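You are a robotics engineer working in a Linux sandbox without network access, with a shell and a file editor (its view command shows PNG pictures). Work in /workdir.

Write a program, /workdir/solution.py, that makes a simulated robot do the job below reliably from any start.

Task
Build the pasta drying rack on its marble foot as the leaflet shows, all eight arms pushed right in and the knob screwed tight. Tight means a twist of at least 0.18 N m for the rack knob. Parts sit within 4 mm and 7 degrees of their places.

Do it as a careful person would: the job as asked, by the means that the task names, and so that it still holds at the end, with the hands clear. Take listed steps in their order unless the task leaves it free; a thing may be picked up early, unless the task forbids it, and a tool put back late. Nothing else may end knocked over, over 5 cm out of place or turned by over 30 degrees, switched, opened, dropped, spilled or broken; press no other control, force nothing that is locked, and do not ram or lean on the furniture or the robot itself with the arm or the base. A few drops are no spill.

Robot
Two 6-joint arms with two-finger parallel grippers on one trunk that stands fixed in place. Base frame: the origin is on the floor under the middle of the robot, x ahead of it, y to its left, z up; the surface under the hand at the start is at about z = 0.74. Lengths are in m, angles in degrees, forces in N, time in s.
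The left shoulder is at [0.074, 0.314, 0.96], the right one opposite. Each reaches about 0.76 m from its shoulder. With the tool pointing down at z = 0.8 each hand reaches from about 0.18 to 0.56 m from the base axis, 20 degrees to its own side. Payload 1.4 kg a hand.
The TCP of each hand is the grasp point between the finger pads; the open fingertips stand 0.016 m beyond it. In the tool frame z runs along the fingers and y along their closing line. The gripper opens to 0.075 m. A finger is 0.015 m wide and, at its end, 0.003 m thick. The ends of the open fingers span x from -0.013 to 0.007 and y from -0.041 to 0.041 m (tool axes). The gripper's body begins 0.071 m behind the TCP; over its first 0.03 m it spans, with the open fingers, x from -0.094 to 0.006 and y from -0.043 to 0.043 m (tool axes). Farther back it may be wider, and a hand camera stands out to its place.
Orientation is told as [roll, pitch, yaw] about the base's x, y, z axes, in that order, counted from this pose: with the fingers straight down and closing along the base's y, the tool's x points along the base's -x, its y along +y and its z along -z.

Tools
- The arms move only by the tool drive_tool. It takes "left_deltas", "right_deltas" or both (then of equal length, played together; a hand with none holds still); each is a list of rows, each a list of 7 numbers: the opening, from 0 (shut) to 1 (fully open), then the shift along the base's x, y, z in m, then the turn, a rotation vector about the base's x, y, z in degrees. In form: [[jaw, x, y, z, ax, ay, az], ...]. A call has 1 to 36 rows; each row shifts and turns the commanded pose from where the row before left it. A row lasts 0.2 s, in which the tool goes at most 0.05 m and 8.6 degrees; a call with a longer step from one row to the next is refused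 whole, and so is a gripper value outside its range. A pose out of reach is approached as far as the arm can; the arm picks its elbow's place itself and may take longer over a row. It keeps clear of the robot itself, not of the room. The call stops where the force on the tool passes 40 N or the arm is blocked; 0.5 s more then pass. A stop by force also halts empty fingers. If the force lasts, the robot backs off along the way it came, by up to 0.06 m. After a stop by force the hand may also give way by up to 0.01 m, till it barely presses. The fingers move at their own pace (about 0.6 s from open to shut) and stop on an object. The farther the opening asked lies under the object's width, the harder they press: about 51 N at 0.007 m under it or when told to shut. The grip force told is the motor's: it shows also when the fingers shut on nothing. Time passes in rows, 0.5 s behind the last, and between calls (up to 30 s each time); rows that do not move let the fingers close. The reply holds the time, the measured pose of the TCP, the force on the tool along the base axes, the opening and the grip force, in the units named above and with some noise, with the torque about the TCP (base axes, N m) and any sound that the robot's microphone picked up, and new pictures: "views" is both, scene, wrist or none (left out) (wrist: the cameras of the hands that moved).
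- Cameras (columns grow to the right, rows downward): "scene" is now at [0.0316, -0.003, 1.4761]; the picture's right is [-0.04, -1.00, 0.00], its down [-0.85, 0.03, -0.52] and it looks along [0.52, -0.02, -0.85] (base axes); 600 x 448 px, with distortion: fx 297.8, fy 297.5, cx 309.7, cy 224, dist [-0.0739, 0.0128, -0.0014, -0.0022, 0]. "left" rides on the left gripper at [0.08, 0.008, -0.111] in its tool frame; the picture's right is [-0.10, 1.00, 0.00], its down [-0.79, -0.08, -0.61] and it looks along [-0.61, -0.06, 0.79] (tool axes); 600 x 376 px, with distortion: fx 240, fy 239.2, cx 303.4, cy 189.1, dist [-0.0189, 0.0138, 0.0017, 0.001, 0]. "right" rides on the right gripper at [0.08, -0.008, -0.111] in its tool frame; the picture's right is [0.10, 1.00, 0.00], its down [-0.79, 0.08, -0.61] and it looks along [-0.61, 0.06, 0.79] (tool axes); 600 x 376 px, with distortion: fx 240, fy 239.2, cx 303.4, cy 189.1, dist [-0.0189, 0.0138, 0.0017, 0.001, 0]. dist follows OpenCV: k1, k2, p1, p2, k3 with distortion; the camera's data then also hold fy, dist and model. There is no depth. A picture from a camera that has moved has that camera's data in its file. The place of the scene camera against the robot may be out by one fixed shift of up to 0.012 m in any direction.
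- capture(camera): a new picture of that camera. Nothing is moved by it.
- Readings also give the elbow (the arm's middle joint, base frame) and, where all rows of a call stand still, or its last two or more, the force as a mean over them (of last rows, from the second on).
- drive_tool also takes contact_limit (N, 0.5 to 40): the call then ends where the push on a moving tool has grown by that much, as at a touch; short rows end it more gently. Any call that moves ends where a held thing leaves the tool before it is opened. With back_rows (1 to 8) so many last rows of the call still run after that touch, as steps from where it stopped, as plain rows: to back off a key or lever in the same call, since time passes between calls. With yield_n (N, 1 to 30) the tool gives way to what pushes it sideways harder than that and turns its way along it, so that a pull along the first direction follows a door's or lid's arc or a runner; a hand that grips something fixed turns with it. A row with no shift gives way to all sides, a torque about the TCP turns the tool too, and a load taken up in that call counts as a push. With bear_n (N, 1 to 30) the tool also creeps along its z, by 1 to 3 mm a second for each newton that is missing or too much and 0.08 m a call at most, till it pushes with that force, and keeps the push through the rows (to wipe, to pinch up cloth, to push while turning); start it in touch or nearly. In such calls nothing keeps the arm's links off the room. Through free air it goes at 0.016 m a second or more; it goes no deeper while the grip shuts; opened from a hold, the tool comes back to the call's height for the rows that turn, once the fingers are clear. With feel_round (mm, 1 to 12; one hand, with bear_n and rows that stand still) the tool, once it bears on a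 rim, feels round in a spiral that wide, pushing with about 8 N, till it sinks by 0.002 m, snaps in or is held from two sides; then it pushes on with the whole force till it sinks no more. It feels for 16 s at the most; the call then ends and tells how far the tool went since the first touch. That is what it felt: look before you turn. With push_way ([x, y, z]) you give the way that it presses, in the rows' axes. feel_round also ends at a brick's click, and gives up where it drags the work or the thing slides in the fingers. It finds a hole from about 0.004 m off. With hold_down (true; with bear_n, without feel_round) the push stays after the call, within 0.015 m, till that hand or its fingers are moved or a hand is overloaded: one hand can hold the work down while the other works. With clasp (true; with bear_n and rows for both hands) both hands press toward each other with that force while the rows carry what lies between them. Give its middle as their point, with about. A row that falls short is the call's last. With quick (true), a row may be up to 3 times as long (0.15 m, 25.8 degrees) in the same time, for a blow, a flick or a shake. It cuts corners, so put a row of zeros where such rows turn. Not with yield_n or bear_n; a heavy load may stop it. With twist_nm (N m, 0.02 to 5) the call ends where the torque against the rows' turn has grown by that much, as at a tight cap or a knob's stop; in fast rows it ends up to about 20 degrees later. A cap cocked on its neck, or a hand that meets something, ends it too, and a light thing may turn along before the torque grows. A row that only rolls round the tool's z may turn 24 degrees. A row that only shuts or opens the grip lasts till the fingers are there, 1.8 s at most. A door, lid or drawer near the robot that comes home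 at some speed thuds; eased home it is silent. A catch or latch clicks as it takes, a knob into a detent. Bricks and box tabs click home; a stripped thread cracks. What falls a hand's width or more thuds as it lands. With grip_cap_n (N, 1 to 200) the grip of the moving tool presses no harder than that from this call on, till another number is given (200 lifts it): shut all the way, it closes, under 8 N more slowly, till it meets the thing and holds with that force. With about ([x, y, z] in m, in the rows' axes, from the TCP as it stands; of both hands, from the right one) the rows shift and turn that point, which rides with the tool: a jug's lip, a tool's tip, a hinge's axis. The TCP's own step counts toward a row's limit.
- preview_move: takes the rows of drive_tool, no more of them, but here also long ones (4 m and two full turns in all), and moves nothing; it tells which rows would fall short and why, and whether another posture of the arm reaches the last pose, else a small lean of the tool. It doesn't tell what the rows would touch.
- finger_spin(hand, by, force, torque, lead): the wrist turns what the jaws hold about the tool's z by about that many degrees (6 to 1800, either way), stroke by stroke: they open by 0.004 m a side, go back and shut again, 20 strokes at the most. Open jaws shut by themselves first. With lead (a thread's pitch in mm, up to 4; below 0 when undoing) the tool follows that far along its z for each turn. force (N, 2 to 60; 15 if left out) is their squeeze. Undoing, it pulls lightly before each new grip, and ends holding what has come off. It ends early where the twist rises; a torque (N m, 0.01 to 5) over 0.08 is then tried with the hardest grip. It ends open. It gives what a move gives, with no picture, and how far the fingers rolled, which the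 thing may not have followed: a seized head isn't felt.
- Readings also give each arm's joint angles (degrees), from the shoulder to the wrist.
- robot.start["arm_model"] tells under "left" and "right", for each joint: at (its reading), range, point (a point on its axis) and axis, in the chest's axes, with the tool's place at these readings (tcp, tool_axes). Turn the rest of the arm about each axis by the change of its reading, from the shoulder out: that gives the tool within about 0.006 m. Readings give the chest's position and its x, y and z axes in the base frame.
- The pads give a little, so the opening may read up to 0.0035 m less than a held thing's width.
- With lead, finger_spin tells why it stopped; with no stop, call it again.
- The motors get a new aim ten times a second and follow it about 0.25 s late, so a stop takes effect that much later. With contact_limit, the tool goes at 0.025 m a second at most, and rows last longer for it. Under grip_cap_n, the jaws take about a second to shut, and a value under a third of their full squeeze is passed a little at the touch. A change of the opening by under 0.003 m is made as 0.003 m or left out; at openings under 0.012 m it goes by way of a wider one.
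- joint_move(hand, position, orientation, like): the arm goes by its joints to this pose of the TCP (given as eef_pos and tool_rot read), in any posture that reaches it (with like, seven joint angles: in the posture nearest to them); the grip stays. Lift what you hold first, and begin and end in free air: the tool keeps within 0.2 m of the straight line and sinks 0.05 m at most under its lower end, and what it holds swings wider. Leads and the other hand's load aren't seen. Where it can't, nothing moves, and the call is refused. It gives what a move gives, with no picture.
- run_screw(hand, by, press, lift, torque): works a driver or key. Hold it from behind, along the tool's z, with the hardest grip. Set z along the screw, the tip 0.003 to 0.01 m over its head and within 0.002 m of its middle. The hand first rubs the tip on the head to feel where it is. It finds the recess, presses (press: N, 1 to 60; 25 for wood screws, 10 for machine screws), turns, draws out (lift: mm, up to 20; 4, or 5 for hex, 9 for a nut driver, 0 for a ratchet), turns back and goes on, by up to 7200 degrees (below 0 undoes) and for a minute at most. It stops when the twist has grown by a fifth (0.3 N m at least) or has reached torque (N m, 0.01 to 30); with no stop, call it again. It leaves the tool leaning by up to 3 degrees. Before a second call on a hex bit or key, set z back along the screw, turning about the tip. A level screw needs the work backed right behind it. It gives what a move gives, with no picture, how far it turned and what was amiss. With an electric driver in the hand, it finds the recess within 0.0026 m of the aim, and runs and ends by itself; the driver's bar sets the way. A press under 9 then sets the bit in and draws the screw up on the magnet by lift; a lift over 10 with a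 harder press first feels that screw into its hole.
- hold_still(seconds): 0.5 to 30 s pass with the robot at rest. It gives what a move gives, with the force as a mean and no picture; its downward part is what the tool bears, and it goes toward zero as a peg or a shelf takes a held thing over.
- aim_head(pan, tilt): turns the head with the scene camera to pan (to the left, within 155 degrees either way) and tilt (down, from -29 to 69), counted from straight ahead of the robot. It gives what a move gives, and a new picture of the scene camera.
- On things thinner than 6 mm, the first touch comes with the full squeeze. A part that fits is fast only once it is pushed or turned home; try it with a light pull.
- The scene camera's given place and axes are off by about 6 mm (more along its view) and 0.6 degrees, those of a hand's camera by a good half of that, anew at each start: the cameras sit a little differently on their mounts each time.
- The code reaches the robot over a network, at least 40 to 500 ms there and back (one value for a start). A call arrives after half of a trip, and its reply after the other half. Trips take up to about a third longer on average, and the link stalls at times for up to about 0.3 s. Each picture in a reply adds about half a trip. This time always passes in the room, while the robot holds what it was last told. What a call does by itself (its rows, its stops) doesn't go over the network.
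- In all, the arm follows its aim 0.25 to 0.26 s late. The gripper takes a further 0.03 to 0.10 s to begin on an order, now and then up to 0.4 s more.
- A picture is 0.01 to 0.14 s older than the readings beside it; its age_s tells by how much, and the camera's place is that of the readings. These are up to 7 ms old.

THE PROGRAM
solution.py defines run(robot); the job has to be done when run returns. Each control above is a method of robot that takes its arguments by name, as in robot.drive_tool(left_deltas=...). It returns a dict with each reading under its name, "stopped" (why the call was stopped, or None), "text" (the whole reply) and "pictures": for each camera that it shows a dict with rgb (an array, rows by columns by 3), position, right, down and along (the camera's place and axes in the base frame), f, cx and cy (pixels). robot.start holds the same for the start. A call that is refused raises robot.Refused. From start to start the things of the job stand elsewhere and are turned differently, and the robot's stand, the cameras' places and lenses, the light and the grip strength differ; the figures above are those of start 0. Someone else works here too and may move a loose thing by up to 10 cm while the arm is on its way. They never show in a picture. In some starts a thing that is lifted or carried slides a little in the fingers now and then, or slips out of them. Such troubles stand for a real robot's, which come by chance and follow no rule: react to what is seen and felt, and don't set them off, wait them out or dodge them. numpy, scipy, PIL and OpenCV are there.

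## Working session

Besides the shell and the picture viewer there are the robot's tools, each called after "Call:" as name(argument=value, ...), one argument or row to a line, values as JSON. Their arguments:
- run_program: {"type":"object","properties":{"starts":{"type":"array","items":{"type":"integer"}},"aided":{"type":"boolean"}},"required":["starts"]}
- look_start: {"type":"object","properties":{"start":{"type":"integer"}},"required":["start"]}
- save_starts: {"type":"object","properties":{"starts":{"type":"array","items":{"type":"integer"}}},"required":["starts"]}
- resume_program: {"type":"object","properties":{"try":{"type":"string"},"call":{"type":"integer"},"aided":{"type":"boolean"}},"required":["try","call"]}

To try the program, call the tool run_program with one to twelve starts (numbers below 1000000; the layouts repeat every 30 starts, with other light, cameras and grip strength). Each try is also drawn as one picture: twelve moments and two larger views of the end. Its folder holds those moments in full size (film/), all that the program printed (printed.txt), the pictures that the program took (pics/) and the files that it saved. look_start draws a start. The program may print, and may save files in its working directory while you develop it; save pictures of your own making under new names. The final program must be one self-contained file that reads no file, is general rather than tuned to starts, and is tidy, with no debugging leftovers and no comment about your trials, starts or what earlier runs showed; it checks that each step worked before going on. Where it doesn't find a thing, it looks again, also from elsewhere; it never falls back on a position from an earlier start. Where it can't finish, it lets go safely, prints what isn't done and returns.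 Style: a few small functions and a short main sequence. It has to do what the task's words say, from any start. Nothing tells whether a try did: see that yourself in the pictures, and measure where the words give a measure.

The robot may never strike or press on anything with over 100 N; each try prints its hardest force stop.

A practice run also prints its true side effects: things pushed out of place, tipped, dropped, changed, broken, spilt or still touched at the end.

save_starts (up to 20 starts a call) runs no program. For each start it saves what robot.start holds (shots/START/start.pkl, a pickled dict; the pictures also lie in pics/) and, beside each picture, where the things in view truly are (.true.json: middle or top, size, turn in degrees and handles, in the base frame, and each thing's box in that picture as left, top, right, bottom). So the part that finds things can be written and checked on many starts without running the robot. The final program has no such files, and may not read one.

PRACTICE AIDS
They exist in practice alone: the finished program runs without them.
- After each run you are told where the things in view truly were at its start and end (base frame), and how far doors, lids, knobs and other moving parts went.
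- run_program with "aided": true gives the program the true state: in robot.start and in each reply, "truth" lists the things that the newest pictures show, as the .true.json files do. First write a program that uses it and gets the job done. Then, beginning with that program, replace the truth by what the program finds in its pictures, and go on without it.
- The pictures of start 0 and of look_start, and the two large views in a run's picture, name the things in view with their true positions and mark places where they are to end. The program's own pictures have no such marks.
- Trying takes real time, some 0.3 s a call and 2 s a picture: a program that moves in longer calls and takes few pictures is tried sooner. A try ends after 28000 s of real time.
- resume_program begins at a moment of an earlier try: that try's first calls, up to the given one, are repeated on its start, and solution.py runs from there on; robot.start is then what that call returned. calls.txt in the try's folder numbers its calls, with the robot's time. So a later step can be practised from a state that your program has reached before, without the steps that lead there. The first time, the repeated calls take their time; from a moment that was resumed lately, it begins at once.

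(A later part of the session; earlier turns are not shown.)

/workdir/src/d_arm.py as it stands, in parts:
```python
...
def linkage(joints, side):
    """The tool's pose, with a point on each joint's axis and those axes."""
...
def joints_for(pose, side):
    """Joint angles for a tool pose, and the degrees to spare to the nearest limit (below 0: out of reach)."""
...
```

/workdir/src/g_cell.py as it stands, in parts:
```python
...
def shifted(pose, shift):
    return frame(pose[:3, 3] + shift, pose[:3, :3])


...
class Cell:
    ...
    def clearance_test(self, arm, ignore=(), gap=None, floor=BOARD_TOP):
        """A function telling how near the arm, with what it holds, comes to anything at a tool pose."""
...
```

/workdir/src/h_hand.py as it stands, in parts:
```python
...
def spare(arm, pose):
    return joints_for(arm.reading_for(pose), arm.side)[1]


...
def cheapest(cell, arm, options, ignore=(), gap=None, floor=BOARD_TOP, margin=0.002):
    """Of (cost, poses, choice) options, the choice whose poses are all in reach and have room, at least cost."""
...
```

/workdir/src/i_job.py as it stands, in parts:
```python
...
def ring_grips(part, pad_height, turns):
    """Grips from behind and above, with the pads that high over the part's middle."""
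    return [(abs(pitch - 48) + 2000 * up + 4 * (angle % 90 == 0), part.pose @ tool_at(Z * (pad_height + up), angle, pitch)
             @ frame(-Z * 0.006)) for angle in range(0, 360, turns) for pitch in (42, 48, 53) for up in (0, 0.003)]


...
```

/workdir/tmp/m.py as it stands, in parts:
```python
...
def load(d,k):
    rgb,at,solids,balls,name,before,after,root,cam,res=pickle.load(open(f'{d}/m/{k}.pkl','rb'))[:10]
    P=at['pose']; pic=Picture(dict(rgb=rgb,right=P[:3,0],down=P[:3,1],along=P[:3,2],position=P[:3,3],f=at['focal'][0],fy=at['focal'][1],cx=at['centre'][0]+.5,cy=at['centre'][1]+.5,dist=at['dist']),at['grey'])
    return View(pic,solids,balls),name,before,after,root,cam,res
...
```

```bash
cd /workdir; sed -n '/checkpoint foot/,$p' runs/014_start146/log.txt | cut -c1-230 | grep -v 'gap 0.0[0-9]*    $' | tail -70; for s in 147 148 149; do grep -A12 Traceback runs/014_start$s/log.txt | grep -E 'line|Trouble' | cut -c1-150; grep -E 'to go|seated' runs/014_start$s/log.txt; done
```

```text
[42 127s] === checkpoint foot call 42
[44 132s] #31 right sees rack post: True q0.97 n210 |x|1.3 step (0.6 0.8 0.6 | 0.2 0.1 0.6) est-true (5.8 -0.2 0.1) yaw -93.0 tilt 90
[46 134s] #32 right sees rack post: True q0.97 n174 |x|0.6 step (0.4 -0.1 0.6 | 0.0 0.2 -0.0) est-true (6.1 -0.4 0.0) yaw -93.0 tilt 90
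[51 141s] #33 right sees rack post: True q0.99 n86 |x|0.6 step (0.1 0.4 1.6 | 0.0 0.6 -0.1) est-true (6.7 0.5 1.1) yaw -94.0 tilt 90
[55 160s] #34 left sees marble foot: True q0.90 n206 |x|0.6 step (0.8 -1.2 0.2 | -0.1 0.0 -0.2) est-true (4.6 2.8 0.1) yaw -67.0 tilt 0
[55 160s] #35 left sees rack post: True q0.96 n149 |x|0.7 step (-1.2 0.9 -0.7 | -0.0 0.0 -0.1) est-true (5.2 3.4 1.1) yaw -67.0 tilt 1
[56 160s] #36 right sees marble foot: None q0.00 n0 |x|0.0 step (0.0 0.0 0.0 | 0.0 0.0 0.0) est-true (4.7 2.7 0.1) yaw -67.0 tilt 0
[56 160s] #37 right sees rack post: True q1.00 n87 |x|0.7 step (-1.2 -0.6 -0.5 | -0.1 0.2 0.0) est-true (4.9 3.3 1.1) yaw -67.0 tilt 1
[61 167s] #38 left sees marble foot: True q0.85 n191 |x|0.3 step (0.1 -0.3 -0.1 | 0.0 0.0 -0.1) est-true (4.7 2.6 0.1) yaw -67.0 tilt 0
[61 167s] #39 left sees rack post: True q0.91 n165 |x|0.3 step (-0.1 0.2 0.3 | -0.0 -0.0 0.1) est-true (4.6 3.7 1.2) yaw -67.0 tilt 0
[63 169s] #40 left sees marble foot: True q0.85 n192 |x|0.3 step (0.1 -0.2 -0.0 | 0.0 -0.0 -0.0) est-true (4.7 2.5 0.1) yaw -67.0 tilt 0
[63 169s] #41 left sees rack post: True q0.91 n157 |x|0.3 step (-0.1 0.2 0.1 | -0.0 -0.0 0.0) est-true (4.5 4.4 1.5) yaw -67.0 tilt 0
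[64 169s] #42 left sees marble foot: True q0.87 n193 |x|0.2 step (0.0 -0.0 -0.0 | 0.0 0.0 -0.0) est-true (4.7 2.4 0.1) yaw -67.0 tilt 0
[64 169s] #43 left sees rack post: True q0.93 n156 |x|0.2 step (-0.1 0.1 0.0 | -0.0 -0.0 0.0) est-true (4.5 4.6 1.5) yaw -67.0 tilt 0
[65 169s] #44 left sees marble foot: True q0.86 n193 |x|0.2 step (0.0 -0.1 -0.0 | 0.0 0.0 -0.0) est-true (4.7 2.4 0.1) yaw -67.0 tilt 0
[65 169s] #45 left sees rack post: True q0.92 n157 |x|0.2 step (-0.0 0.1 0.1 | -0.0 -0.0 0.0) est-true (4.4 4.7 1.6) yaw -67.0 tilt 0
[66 174s]     R 15r (0.0 0.0 0.0 | 0.0 0.0 0.0) -> (499.5 -90.7 890.4) F[-1.82, -1.19, 4.8] T[0.07, -0.22, 0.05] gap 0.0274  {'bear_n': 6, 'push_way': [-0.009233206867301495, -0.0008371112110655651, -0.9999570226443564]}  
[67 174s] #46 left sees marble foot: True q0.83 n182 |x|0.2 step (0.0 -0.1 -0.0 | 0.0 0.0 -0.0) est-true (4.7 2.3 0.1) yaw -67.0 tilt 0
[67 174s] #47 left sees rack post: False q0.21 n143 |x|1.2 step (-1.1 -0.4 -0.4 | -0.0 0.0 0.0) est-true (4.5 3.7 -1.3) yaw -67.0 tilt 1
[67 174s] to go (-6.9 -4.1 -15.3 | -1.1 2.1 -0.0)
[70 178s] #48 left sees marble foot: True q0.88 n171 |x|0.2 step (0.0 -0.1 -0.0 | -0.0 0.0 -0.0) est-true (4.8 2.3 0.1) yaw -67.0 tilt 0
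[70 178s] #49 left sees rack post: True q0.83 n194 |x|0.4 step (0.1 0.0 0.2 | -0.1 0.1 -0.1) est-true (5.3 2.4 -0.3) yaw -67.0 tilt 0
[71 178s] #50 right sees marble foot: None q0.00 n0 |x|0.0 step (0.0 0.0 0.0 | 0.0 0.0 0.0) est-true (4.8 2.3 0.1) yaw -67.0 tilt 0
[71 178s] #51 right sees rack post: True q0.99 n204 |x|1.5 step (-1.5 1.8 1.0 | 0.2 0.1 0.3) est-true (5.0 3.0 -0.2) yaw -67.0 tilt 0
[71 178s] seated (-0.0 -0.2 -0.3 | 0.1 -0.1 -0.2)
[71 178s] === checkpoint post call 71
[74 190s] #52 right sees light hub: True q0.81 n229 |x|1.2 step (0.2 1.8 1.6 | -1.4 0.2 -1.3) est-true (7.2 1.0 1.9) yaw -93.0 tilt 0
[76 192s] #53 right sees light hub: True q0.79 n233 |x|1.6 step (0.6 1.4 -0.3 | 0.1 -0.0 0.1) est-true (7.3 1.4 2.0) yaw -93.0 tilt 0
[81 199s] #54 right sees light hub: True q0.76 n209 |x|0.5 step (-0.3 0.1 -0.1 | -0.1 0.1 -0.0) est-true (7.1 0.2 2.9) yaw -93.0 tilt 0
[85 216s] #55 left sees rack post: True q0.76 n165 |x|1.1 step (0.3 -2.6 2.5 | -0.4 -0.1 -0.2) est-true (5.0 3.0 -0.1) yaw -67.0 tilt 0
[85 216s] #56 left sees light hub: True q0.77 n143 |x|1.7 step (2.3 3.9 -2.5 | -0.4 0.2 -0.0) est-true (3.1 3.2 -0.3) yaw 23.0 tilt 1
[86 216s] #57 right sees rack post: True q0.80 n130 |x|1.0 step (-1.9 0.2 0.1 | -0.1 -0.1 0.1) est-true (4.3 2.7 0.1) yaw -67.0 tilt 0
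[86 216s] #58 right sees light hub: True q0.79 n211 |x|1.4 step (-0.3 -1.1 1.2 | 0.2 -0.1 0.0) est-true (3.3 1.7 0.5) yaw 23.0 tilt 1
[91 223s] #59 left sees rack post: True q0.77 n166 |x|0.3 step (0.0 -0.1 0.0 | -0.1 0.0 -0.1) est-true (4.4 2.5 0.2) yaw -67.0 tilt 0
[91 223s] #60 left sees light hub: True q0.87 n117 |x|1.1 step (-0.2 0.7 -0.7 | 0.0 -0.1 0.0) est-true (4.5 3.0 0.3) yaw 23.0 tilt 0
[92 223s] #61 right sees rack post: True q0.78 n135 |x|0.3 step (0.0 -0.0 -0.1 | -0.0 -0.0 0.0) est-true (4.3 2.4 0.2) yaw -67.0 tilt 0
[92 223s] #62 right sees light hub: True q0.83 n211 |x|0.4 step (-0.0 -0.1 0.1 | 0.0 -0.0 0.0) est-true (3.3 2.2 0.5) yaw 23.0 tilt 0
[95 227s] #63 left sees rack post: True q0.77 n165 |x|0.4 step (0.2 -0.1 0.1 | -0.0 0.0 -0.0) est-true (4.3 2.4 0.2) yaw -67.0 tilt 0
[95 227s] #64 left sees light hub: True q0.88 n118 |x|0.5 step (-0.2 0.4 0.1 | 0.0 -0.0 0.0) est-true (5.1 2.8 0.5) yaw 23.0 tilt 1
[96 227s] #65 right sees rack post: True q0.82 n137 |x|0.4 step (0.2 -0.0 -0.1 | 0.0 0.0 0.1) est-true (4.3 2.4 0.2) yaw -67.0 tilt 0
[96 227s] #66 right sees light hub: True q0.82 n211 |x|0.3 step (0.0 -0.1 0.0 | 0.0 -0.0 0.0) est-true (3.9 2.1 0.8) yaw 23.0 tilt 1
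[101 234s] #67 left sees rack post: True q0.77 n164 |x|0.3 step (0.1 0.1 0.0 | -0.0 0.0 -0.0) est-true (4.3 2.4 0.2) yaw -67.0 tilt 0
[101 234s] #68 left sees light hub: True q0.88 n114 |x|0.9 step (0.1 0.4 -0.4 | -0.0 0.0 0.0) est-true (5.3 2.2 0.0) yaw 23.0 tilt 0
[102 234s] #69 right sees rack post: True q0.78 n135 |x|0.6 step (0.3 -0.1 -0.1 | 0.0 0.0 -0.0) est-true (4.4 2.4 0.2) yaw -67.0 tilt 0
[102 234s] #70 right sees light hub: True q0.82 n211 |x|0.2 step (0.0 -0.0 0.0 | 0.0 -0.0 0.0) est-true (4.2 1.4 0.1) yaw 23.0 tilt 0
[107 241s] #71 left sees rack post: True q0.80 n164 |x|0.2 step (0.1 0.1 0.0 | -0.0 -0.0 -0.0) est-true (4.4 2.4 0.2) yaw -67.0 tilt 0
[107 241s] #72 left sees light hub: True q0.87 n116 |x|0.3 step (-0.0 0.3 -0.0 | -0.0 0.0 0.0) est-true (4.3 2.4 -0.0) yaw 23.0 tilt 0
[108 241s] #73 right sees rack post: True q0.72 n139 |x|0.2 step (0.0 -0.0 -0.1 | 0.0 0.0 -0.0) est-true (4.4 2.4 0.2) yaw -67.0 tilt 0
[108 241s] #74 right sees light hub: True q0.81 n211 |x|0.2 step (0.0 -0.0 0.0 | 0.0 -0.0 0.0) est-true (3.3 1.7 0.0) yaw 23.0 tilt 0
[108 241s] lowest 0.045
[109 246s]     R 16r (0.8 1.0 -80.8 | 0.0 0.0 -0.2) -> (487.5 -98.0 990.2) F[3.1, 0.22, 1.85] T[-0.02, 0.03, 0.05] gap 0.0593  {'contact_limit': 14}  
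[110 246s] #75 left sees rack post: True q0.92 n38 |x|1.0 step (0.3 0.3 -0.0 | -0.0 0.0 -0.0) est-true (4.4 2.4 -0.8) yaw -67.0 tilt 0
[110 246s] #76 left sees light hub: True q0.86 n139 |x|1.0 step (-0.5 0.6 -1.0 | 0.0 0.0 -0.0) est-true (4.0 2.2 -0.1) yaw 23.0 tilt 1
[110 246s] to go (-0.6 -0.8 -43.6 | -0.1 -0.3 0.3)
[113 250s] #77 left sees rack post: True q0.80 n137 |x|0.2 step (-0.1 -0.1 0.0 | -0.0 0.0 0.1) est-true (4.4 2.3 0.3) yaw -67.0 tilt 0
[113 250s] #78 left sees light hub: True q0.86 n96 |x|1.0 step (-0.1 -0.6 0.4 | 0.1 0.0 -0.3) est-true (4.3 3.0 -0.5) yaw 23.0 tilt 0
[114 250s] #79 right sees rack post: True q0.92 n185 |x|0.5 step (0.4 -0.2 0.3 | -0.0 -0.1 0.0) est-true (4.4 2.3 0.3) yaw -67.0 tilt 0
[114 250s] #80 right sees light hub: True q0.80 n198 |x|0.7 step (-0.1 -0.7 0.1 | -0.1 -0.0 -0.3) est-true (4.2 2.8 -0.4) yaw 23.0 tilt 0
[114 250s] seated (0.1 0.5 -0.3 | -0.1 -0.0 0.5)
[114 250s] === checkpoint light call 114
  File "solution.py", line 1121, in run
  File "solution.py", line 1136, in main
  File "solution.py", line 1111, in tries
  File "solution.py", line 1023, in slip_on
[66 147s] to go (-5.6 -5.3 -15.8 | -1.2 1.9 -0.2)
[70 150s] seated (-0.1 -0.2 -0.1 | -0.1 -0.1 -0.6)
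  File "solution.py", line 1121, in run
  File "solution.py", line 1136, in main
  File "solution.py", line 1111, in tries
  File "solution.py", line 1023, in slip_on
[59 140s] to go (-8.7 -7.1 -24.9 | -1.8 2.8 -0.2)
[63 144s] seated (-0.1 -0.2 -0.3 | 0.0 0.1 0.1)
  File "solution.py", line 1121, in run
  File "solution.py", line 1136, in main
  File "solution.py", line 1111, in tries
  File "solution.py", line 1023, in slip_on
[64 152s] to go (-10.0 -4.5 -24.6 | -1.2 3.0 -0.2)
[68 155s] seated (-0.1 -0.1 -0.2 | 0.1 0.2 0.5)
```

View /workdir/runs/014_start146/film.png

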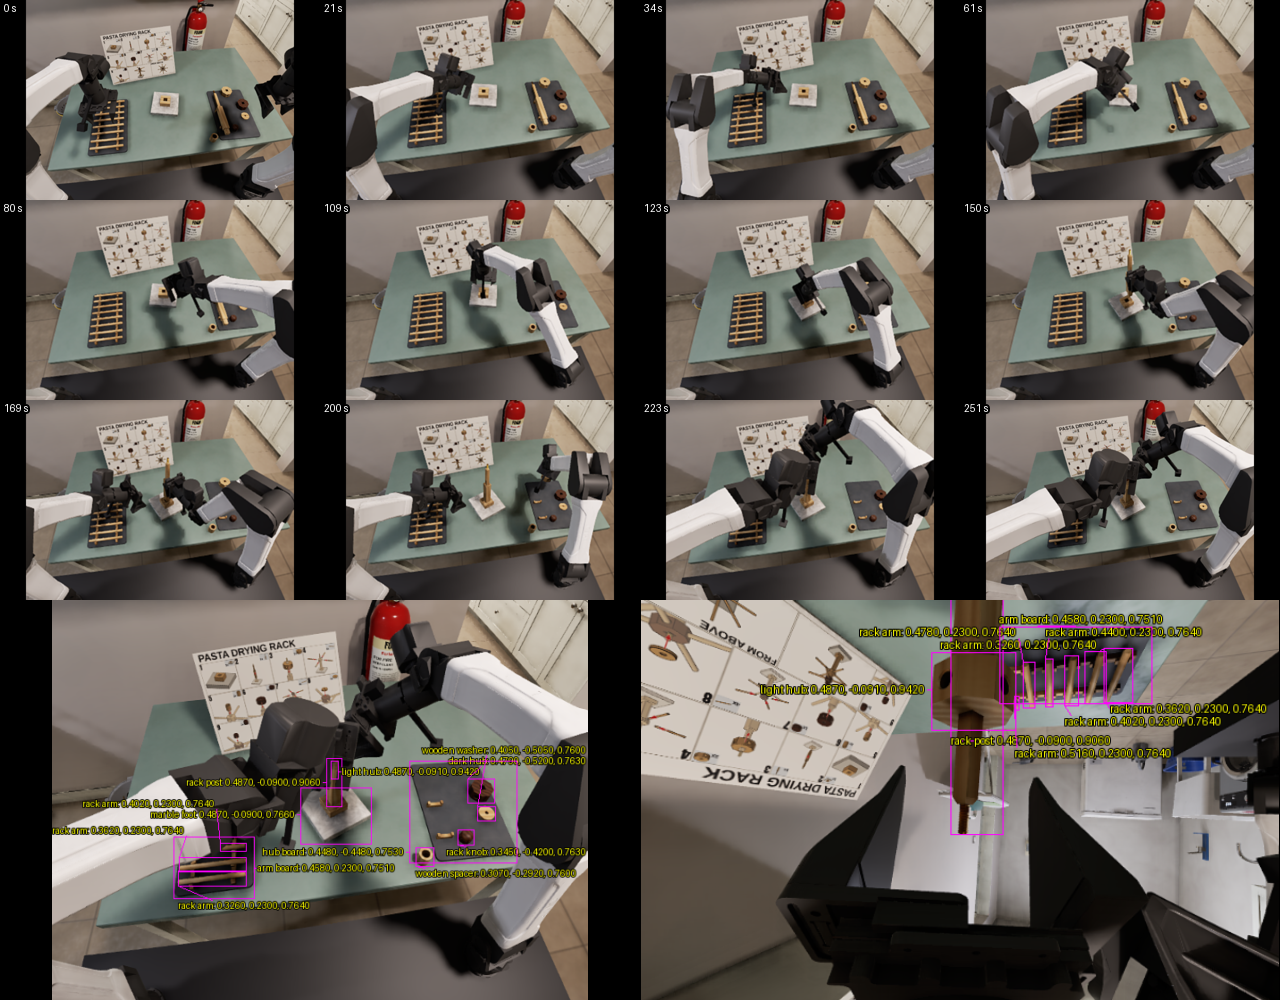

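```bash
cd /workdir; for s in 146 148 149; do sed -n '/checkpoint foot/,/checkpoint post/p' runs/014_start$s/log.txt | grep -v '#' | cut -c1-200 | tail -16; done; sed -n '/checkpoint post/,$p' runs/014_start146/log.txt | grep -v '#' | cut -c1-150
```

```text
[49 139s]     R 1r (0.0 0.0 0.0 | 0.0 0.0 0.0) -> (435.9 -370.9 774.5) F[0.15, -0.3, 0.31] T[0.08, 0.09, -0.06] gap 0.0274    
[50 141s]     R 7r (0.4 -0.2 59.9 | 0.0 0.0 -0.0) -> (437.5 -371.1 832.3) F[0.7, -0.01, -2.87] T[-0.01, -0.05, 0.02] gap 0.0274    
[52 150s]     R 36r (73.6 266.4 106.8 | -16.7 -86.3 33.8) -> (508.3 -105.5 935.3) F[-2.0, -1.3, 1.2] T[-0.14, 0.08, -0.05] gap 0.0274    
[53 152s]     R 3r (-15.7 14.1 -4.3 | 0.6 -0.3 2.4) -> (492.7 -91.1 931.2) F[2.79, 1.33, -1.59] T[-0.05, 0.03, -0.04] gap 0.0274    
[54 160s]     L 35r (232.6 -514.1 -77.7 | -4.2 -44.2 -113.8) -> (426.5 45.6 914.8) F[0.19, -0.25, 1.05] T[0.03, 0.02, 0.07] gap 0.075    
[57 162s]     R 4r (4.1 -0.3 -21.3 | 0.8 -1.3 0.0) -> (496.7 -91.1 910.5) F[-0.62, 0.29, 2.12] T[-0.02, 0.02, -0.04] gap 0.0274    
[58 164s]     R 3r (-0.2 -0.5 -0.7 | -0.1 0.2 0.2) -> (496.5 -91.1 909.2) F[0.01, 0.68, 1.01] T[-0.02, 0.02, -0.05] gap 0.0274    
[59 165s]     R 3r (0.0 -0.5 0.6 | -0.0 0.1 -0.1) -> (497.1 -92.2 909.7) F[1.28, 1.09, -2.61] T[0.0, 0.0, -0.01] gap 0.0274    
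[60 167s]     R 3r (-0.6 0.7 0.1 | -0.1 0.1 -0.1) -> (496.5 -90.8 910.0) F[1.93, 0.43, -4.56] T[-0.01, -0.04, 0.01] gap 0.0274    
[62 169s]     R 3r (0.2 -1.1 -0.6 | 0.0 -0.2 -0.3) -> (496.5 -92.3 909.2) F[0.64, 0.15, -0.97] T[-0.04, 0.05, 0.01] gap 0.0274    
[66 174s]     R 15r (0.0 0.0 0.0 | 0.0 0.0 0.0) -> (499.5 -90.7 890.4) F[-1.82, -1.19, 4.8] T[0.07, -0.22, 0.05] gap 0.0274  {'bear_n': 6, 'push_way': [-0.009233206867301495, -0.0008371112110655651, -
[67 174s] to go (-6.9 -4.1 -15.3 | -1.1 2.1 -0.0)
[68 176s]     R 1r (0.0 0.0 0.0 | 0.0 0.0 0.0) -> (498.7 -90.6 887.7) F[0.7, -0.14, 1.9] T[0.06, -0.09, 0.03] gap 0.0605    
[69 178s]     R 6r (-36.6 -15.6 29.7 | -0.1 0.1 -0.0) -> (461.4 -106.7 914.4) F[2.31, 0.15, -2.41] T[0.05, -0.03, 0.03] gap 0.0605    
[71 178s] seated (-0.0 -0.2 -0.3 | 0.1 -0.1 -0.2)
[71 178s] === checkpoint post call 71
[43 110s]     R 5r (1.3 1.6 -44.0 | 0.1 0.4 -0.4) -> (481.6 -324.4 804.4) F[-0.13, -0.29, 1.84] T[0.02, 0.04, 0.0] gap 0.0418    
[45 111s]     R 4r (-1.1 1.6 -28.6 | 0.1 0.1 -0.0) -> (479.5 -322.5 774.9) F[-6.0, -0.22, 1.1] T[-0.01, -0.02, 0.01] gap 0.0418    
[46 112s]     R 3r (0.9 -0.5 -0.8 | 0.1 -0.3 -0.1) -> (480.8 -323.0 773.3) F[-1.54, 0.14, 0.58] T[-0.02, -0.01, -0.01] gap 0.0418    
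[47 114s]     R 1r (0.0 0.0 0.0 | 0.0 0.0 0.0) -> (480.8 -322.8 773.3) F[-0.94, 0.52, 0.21] T[-0.06, -0.03, -0.01] gap 0.0275    
[48 116s]     R 8r (-0.2 -0.2 60.1 | -0.0 -0.0 -0.0) -> (481.4 -323.5 830.9) F[6.7, -0.38, -2.43] T[0.0, -0.01, 0.03] gap 0.0275    
[50 124s]     R 36r (74.5 199.3 152.3 | -13.3 -86.2 26.5) -> (552.2 -123.6 979.2) F[1.9, 0.0, -0.1] T[-0.08, 0.11, 0.06] gap 0.0275    
[51 126s]     R 8r (-84.1 69.2 -27.6 | 2.1 -2.1 12.0) -> (469.8 -56.0 951.4) F[2.83, 1.39, -2.15] T[-0.03, 0.07, -0.03] gap 0.0275    
[52 133s]     L 35r (211.4 -484.1 -86.3 | -3.8 -42.5 -107.2) -> (400.1 66.6 900.9) F[1.37, -0.34, 0.91] T[0.01, 0.01, -0.01] gap 0.0751    
[55 135s]     R 4r (0.4 -0.9 -23.3 | 0.5 -0.8 -0.0) -> (469.5 -55.8 930.4) F[0.11, -0.6, 1.51] T[-0.04, 0.04, 0.0] gap 0.0275    
[56 136s]     R 3r (1.6 -0.7 -1.8 | -0.3 0.3 -0.1) -> (471.1 -57.0 928.4) F[-1.61, -0.24, -1.73] T[0.05, -0.01, -0.05] gap 0.0275    
[58 140s]     R 15r (0.0 0.0 0.0 | 0.0 0.0 0.0) -> (474.0 -53.9 918.7) F[-3.32, -1.76, 5.99] T[-0.18, 0.33, -0.04] gap 0.0275  {'bear_n': 6, 'push_way': [-0.009450644784820763, -0.001575793062980473, 
[59 140s] to go (-8.7 -7.1 -24.9 | -1.8 2.8 -0.2)
[60 142s]     R 1r (0.0 0.0 0.0 | 0.0 0.0 0.0) -> (474.1 -54.1 919.9) F[-0.22, 0.26, 0.17] T[0.02, 0.03, -0.02] gap 0.0605    
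[61 144s]     R 6r (-34.4 -20.3 30.1 | 0.0 -0.0 0.0) -> (437.1 -76.1 938.7) F[2.61, 2.24, -3.04] T[0.04, -0.06, -0.03] gap 0.0605    
[63 144s] seated (-0.1 -0.2 -0.3 | 0.0 0.1 0.1)
[63 144s] === checkpoint post call 63
[48 123s]     R 3r (-0.3 -0.2 -2.9 | 0.2 -0.0 0.1) -> (406.4 -359.8 771.8) F[-0.17, 0.14, 1.4] T[-0.01, 0.03, -0.01] gap 0.042    
[49 124s]     R 1r (0.0 0.0 0.0 | 0.0 0.0 0.0) -> (406.3 -360.1 771.8) F[-0.47, -0.12, 1.95] T[0.02, 0.03, 0.03] gap 0.0273    
[50 126s]     R 7r (0.0 -0.3 60.0 | 0.0 0.0 0.0) -> (406.8 -360.3 828.2) F[0.66, -0.05, -2.82] T[-0.03, -0.04, 0.03] gap 0.0273    
[52 134s]     R 36r (103.3 226.6 118.4 | -12.1 -88.5 30.2) -> (508.4 -134.4 943.7) F[2.45, 1.5, -1.75] T[-0.05, 0.04, 0.02] gap 0.0273    
[53 142s]     L 36r (263.5 -567.3 -77.4 | -5.8 -42.3 -116.5) -> (455.2 -5.1 915.1) F[-0.3, -0.9, 1.1] T[0.03, 0.02, 0.06] gap 0.075    
[54 142s]     L 1r (0.0 0.0 0.0 | 0.0 0.0 0.0) -> (455.1 -5.1 915.0) F[0.28, -0.47, 1.04] T[0.03, 0.02, 0.0] gap 0.075    
[57 144s]     R 4r (-2.0 -2.1 -18.8 | 0.6 -1.4 -0.1) -> (506.2 -137.4 925.9) F[0.09, 0.25, 2.02] T[0.0, 0.03, -0.03] gap 0.0273    
[58 145s]     R 3r (2.0 1.2 -2.2 | -0.1 0.4 -0.1) -> (508.0 -135.8 923.0) F[-2.48, -0.76, 1.31] T[-0.02, 0.0, 0.01] gap 0.0273    
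[59 147s]     R 3r (0.2 -0.4 0.7 | -0.0 -0.0 -0.0) -> (508.7 -135.8 923.7) F[0.56, 0.38, -2.68] T[-0.01, -0.04, 0.01] gap 0.0273    
[61 148s]     R 3r (-0.9 -0.7 -0.7 | -0.0 -0.0 -0.0) -> (507.5 -136.2 922.4) F[1.65, 0.81, -1.36] T[0.02, 0.0, 0.02] gap 0.0273    
[63 152s]     R 15r (0.0 0.0 0.0 | 0.0 0.0 0.0) -> (511.2 -134.6 913.3) F[-3.7, -1.13, 6.28] T[-0.14, 0.33, -0.03] gap 0.0273  {'bear_n': 6, 'push_way': [-0.0060172063234906585, 0.001909286089021929, 
[64 152s] to go (-10.0 -4.5 -24.6 | -1.2 3.0 -0.2)
[65 153s]     R 1r (0.0 0.0 0.0 | 0.0 0.0 0.0) -> (509.7 -135.2 907.5) F[-2.33, -0.72, 3.58] T[0.01, -0.08, 0.0] gap 0.0603    
[66 155s]     R 6r (-36.8 -15.4 29.7 | -0.0 0.0 0.0) -> (471.9 -151.7 931.0) F[2.43, 2.0, -2.53] T[0.0, 0.01, -0.04] gap 0.0603    
[68 155s] seated (-0.1 -0.1 -0.2 | 0.1 0.2 0.5)
[68 155s] === checkpoint post call 68
[71 178s] === checkpoint post call 71
[72 187s]     R 36r (89.0 -237.1 -78.6 | -12.8 56.7 -44.9) -> (549.5 -344.0 835.2) F[-6.9, -0.3, 1.0] T[0.05, 0.04, 0.09] gap 0.075    
[73 190s]     R 8r (31.3 -114.3 -2.6 | -9.1 1.0 -10.8) -> (581.2 -459.5 832.9) F[-6.83, 1.36, 1.12] T[0.04, -0.09, 0.06] gap 0.075    
[75 192s]     R 5r (-0.6 3.4 -38.3 | -1.7 -0.1 -1.1) -> (579.4 -455.2 794.6) F[-0.03, -0.32, 2.17] T[0.03, 0.05, 0.04] gap 0.075    
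[77 194s]     R 4r (1.7 1.1 -28.3 | 0.2 0.0 -0.2) -> (580.9 -453.5 766.2) F[-2.57, 0.26, 1.82] T[0.05, 0.06, 0.02] gap 0.075    
[78 195s]     R 3r (1.6 -1.4 -1.9 | 0.2 -0.1 -0.1) -> (583.1 -455.5 764.8) F[-4.63, 1.03, 1.52] T[0.0, 0.0, 0.0] gap 0.075    
[79 197s]     R 1r (0.0 0.0 0.0 | 0.0 0.0 0.0) -> (583.2 -455.5 764.9) F[-1.04, 0.54, 1.44] T[0.03, 0.05, -0.02] gap 0.0593    
[80 199s]     R 7r (0.4 -0.3 59.8 | 0.0 0.0 -0.0) -> (582.8 -455.7 821.9) F[0.02, 0.18, -3.07] T[-0.04, -0.01, -0.02] gap 0.0593    
[82 208s]     R 36r (-62.7 291.4 625.6 | -19.6 -76.4 57.9) -> (521.9 -166.0 1448.3) F[-0.3, -0.3, 1.0] T[0.05, 0.05, -0.04] gap 0.0593    
[83 212s]     R 14r (-31.3 70.0 -362.2 | -42.2 47.3 33.6) -> (490.1 -96.8 1087.0) F[0.95, 0.13, 0.73] T[-0.04, 0.0, -0.02] gap 0.0593    
[84 216s]     L 19r (-55.1 -89.1 174.0 | -1.9 -4.8 43.9) -> (371.9 -44.6 1088.6) F[-0.92, 2.69, -3.52] T[-0.02, 0.0, -0.04] gap 0.075    
[87 219s]     R 4r (-3.0 -1.2 -16.0 | 0.5 -0.5 0.3) -> (486.6 -97.1 1070.5) F[5.84, 0.99, 2.37] T[-0.01, 0.01, 0.0] gap 0.0593    
[88 221s]     R 3r (-0.5 -1.3 0.7 | -0.0 -0.2 0.2) -> (485.9 -98.0 1070.6) F[4.78, 1.25, 1.89] T[-0.04, 0.05, -0.03] gap 0.0593    
[89 222s]     R 3r (0.2 -0.3 0.6 | -0.1 -0.1 -0.1) -> (486.6 -98.8 1071.0) F[-0.41, 0.28, -1.73] T[-0.03, -0.03, -0.01] gap 0.0593    
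[90 223s]     R 3r (-0.5 0.5 0.2 | -0.1 -0.0 -0.1) -> (486.2 -98.3 1071.4) F[2.73, 0.69, -0.17] T[0.0, 0.04, 0.03] gap 0.0593    
[93 226s]     R 3r (1.1 0.2 0.2 | 0.0 0.1 -0.3) -> (486.7 -97.9 1072.8) F[-4.51, -1.21, -3.29] T[0.01, -0.02, -0.03] gap 0.0593    
[94 227s]     R 3r (-0.6 -0.9 -1.1 | 0.0 0.4 -0.3) -> (485.9 -98.6 1071.5) F[1.26, -0.29, 0.57] T[0.01, 0.01, 0.01] gap 0.0593    
[97 230s]     R 3r (1.4 0.4 -0.2 | -0.0 -0.3 0.2) -> (487.5 -98.6 1070.2) F[-0.14, 0.18, -1.36] T[-0.04, -0.02, -0.02] gap 0.0593    
[98 231s]     R 3r (-1.3 -0.3 1.3 | -0.1 0.1 0.4) -> (486.5 -98.5 1072.1) F[3.4, 0.41, 1.21] T[0.01, -0.01, 0.0] gap 0.0593    
[99 233s]     R 3r (-0.2 -0.4 -0.6 | 0.1 -0.2 0.0) -> (485.8 -99.4 1071.0) F[4.64, 1.33, 2.03] T[0.01, 0.02, -0.03] gap 0.0593    
[100 234s]     R 3r (0.5 0.5 0.5 | 0.1 -0.1 -0.3) -> (486.2 -98.4 1072.1) F[-0.68, -0.38, -1.24] T[-0.01, 0.01, -0.05] gap 0.0593    
[103 236s]     R 3r (1.1 0.0 -0.4 | -0.2 0.1 -0.3) -> (487.7 -98.2 1072.8) F[-5.37, -0.97, -4.0] T[0.01, -0.03, 0.01] gap 0.0593    
[104 238s]     R 3r (-1.2 -1.0 -1.1 | -0.0 0.2 0.1) -> (485.6 -99.0 1069.3) F[6.35, 1.05, 3.0] T[-0.04, 0.0, 0.01] gap 0.0593    
[105 239s]     R 3r (0.9 -0.1 2.4 | 0.2 -0.2 0.3) -> (487.2 -99.7 1073.1) F[-6.12, -0.37, -4.5] T[-0.02, -0.05, -0.03] gap 0.0593    
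[106 241s]     R 3r (-0.7 0.6 -1.5 | -0.1 0.3 -0.1) -> (486.4 -99.2 1071.9) F[1.02, 0.02, 0.91] T[0.01, 0.05, 0.02] gap 0.0593    
[108 241s] lowest 0.045
[109 246s]     R 16r (0.8 1.0 -80.8 | 0.0 0.0 -0.2) -> (487.5 -98.0 990.2) F[3.1, 0.22, 1.85] T[-0.02, 0.03, 0.05] gap 0.0593  {'contact_limit': 14}  
[110 246s] to go (-0.6 -0.8 -43.6 | -0.1 -0.3 0.3)
[111 248s]     R 1r (0.0 0.0 0.0 | 0.0 0.0 0.0) -> (487.4 -97.6 990.1) F[3.04, 0.23, 0.71] T[-0.01, 0.05, -0.01] gap 0.075    
[112 250s]     R 6r (-19.1 -45.4 30.4 | 0.3 0.1 -0.0) -> (470.1 -141.7 1019.3) F[0.48, 0.44, -1.69] T[-0.01, 0.0, -0.01] gap 0.075    
[114 250s] seated (0.1 0.5 -0.3 | -0.1 -0.0 0.5)
[114 250s] === checkpoint light call 114
```

```bash
cd /workdir; cat >> tmp/base.py <<'E'
import types
def load_cp(path):
    m=types.ModuleType('sol'); sys.modules['sol']=m
    for k,v in list(globals().items()):
        if isinstance(v,type): setattr(m,k,v)
    return pickle.load(open(path,'rb'))
def mm(s): return '('+' '.join('%.1f'%v for v in np.r_[np.asarray(s[:3])*1000])+(' | '+' '.join('%.1f'%v for v in s[3:]) if len(s)>3 else '')+')'
def named(cell,n): return [p for p in cell.parts if p.name==n]
E
cat > tmp/r1.py <<'E'
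exec(open('/workdir/tmp/base.py').read())
for s in (147,149):
    cell=load_cp(f'runs/014_start{s}/cp_post.pkl')[0]; arm=cell.right; part=named(cell,'light hub')[0]
    options=[(c,[shifted(p,Z*u) for u in (0,.03,.07)],p) for c,p in ring_grips(part,0.005,45)]
    g=cheapest(cell,arm,options,[part],0.075,part.floor); goal=shifted(g,Z*.07)
    cl=cell.clearance_test(arm); a,b=(joints_for(p,-1)[0] for p in (arm.pose,goal)); print(a,b,joints_for(goal,-1)[1],spare(arm,goal),goal[:3,3])
    t=time.time()
    for q in np.linspace(a,b,12): p=linkage(q,-1)[0]; print(p[:3,3],round(cl(p),3))
    print((time.time()-t)/12)
E
python3 tmp/r1.py
```

```text
[ 37.69  17.63  63.68 -80.92  -1.67  -0.13] [  5.45  69.35 -47.03  15.82  11.07  -8.47] 10.669513890509691 6.317097493074636 [ 0.73 -0.21  0.83]
[ 0.41 -0.04  0.93] 0.018
[ 0.45 -0.03  0.92] -0.006
[ 0.49 -0.03  0.91] -0.02
[ 0.53 -0.03  0.9 ] -0.015
[ 0.57 -0.04  0.89] 0.02
[ 0.61 -0.06  0.88] 0.05
[ 0.64 -0.07  0.87] 0.059
[ 0.67 -0.1   0.86] 0.065
[ 0.69 -0.12  0.85] 0.065
[ 0.71 -0.15  0.85] 0.064
[ 0.72 -0.18  0.84] 0.056
[ 0.73 -0.21  0.83] 0.049
0.0008831024169921875
[ 18.83  13.93  61.09 -68.48   2.3   -0.22] [ -0.76  64.7  -41.45  20.94 -13.77  12.78] 17.589985779652658 17.709027908418392 [ 0.71 -0.34  0.83]
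[ 0.47 -0.15  0.92] 0.017
[ 0.51 -0.16  0.91] -0.005
[ 0.55 -0.17  0.91] -0.018
[ 0.58 -0.18  0.9 ] -0.02
[ 0.61 -0.19  0.89] 0.003
[ 0.63 -0.21  0.88] 0.027
[ 0.66 -0.23  0.87] 0.033
[ 0.67 -0.25  0.86] 0.047
[ 0.69 -0.27  0.86] 0.059
[ 0.7  -0.29  0.85] 0.06
[ 0.71 -0.32  0.84] 0.056
[ 0.71 -0.34  0.83] 0.049
0.0008680025736490885
```

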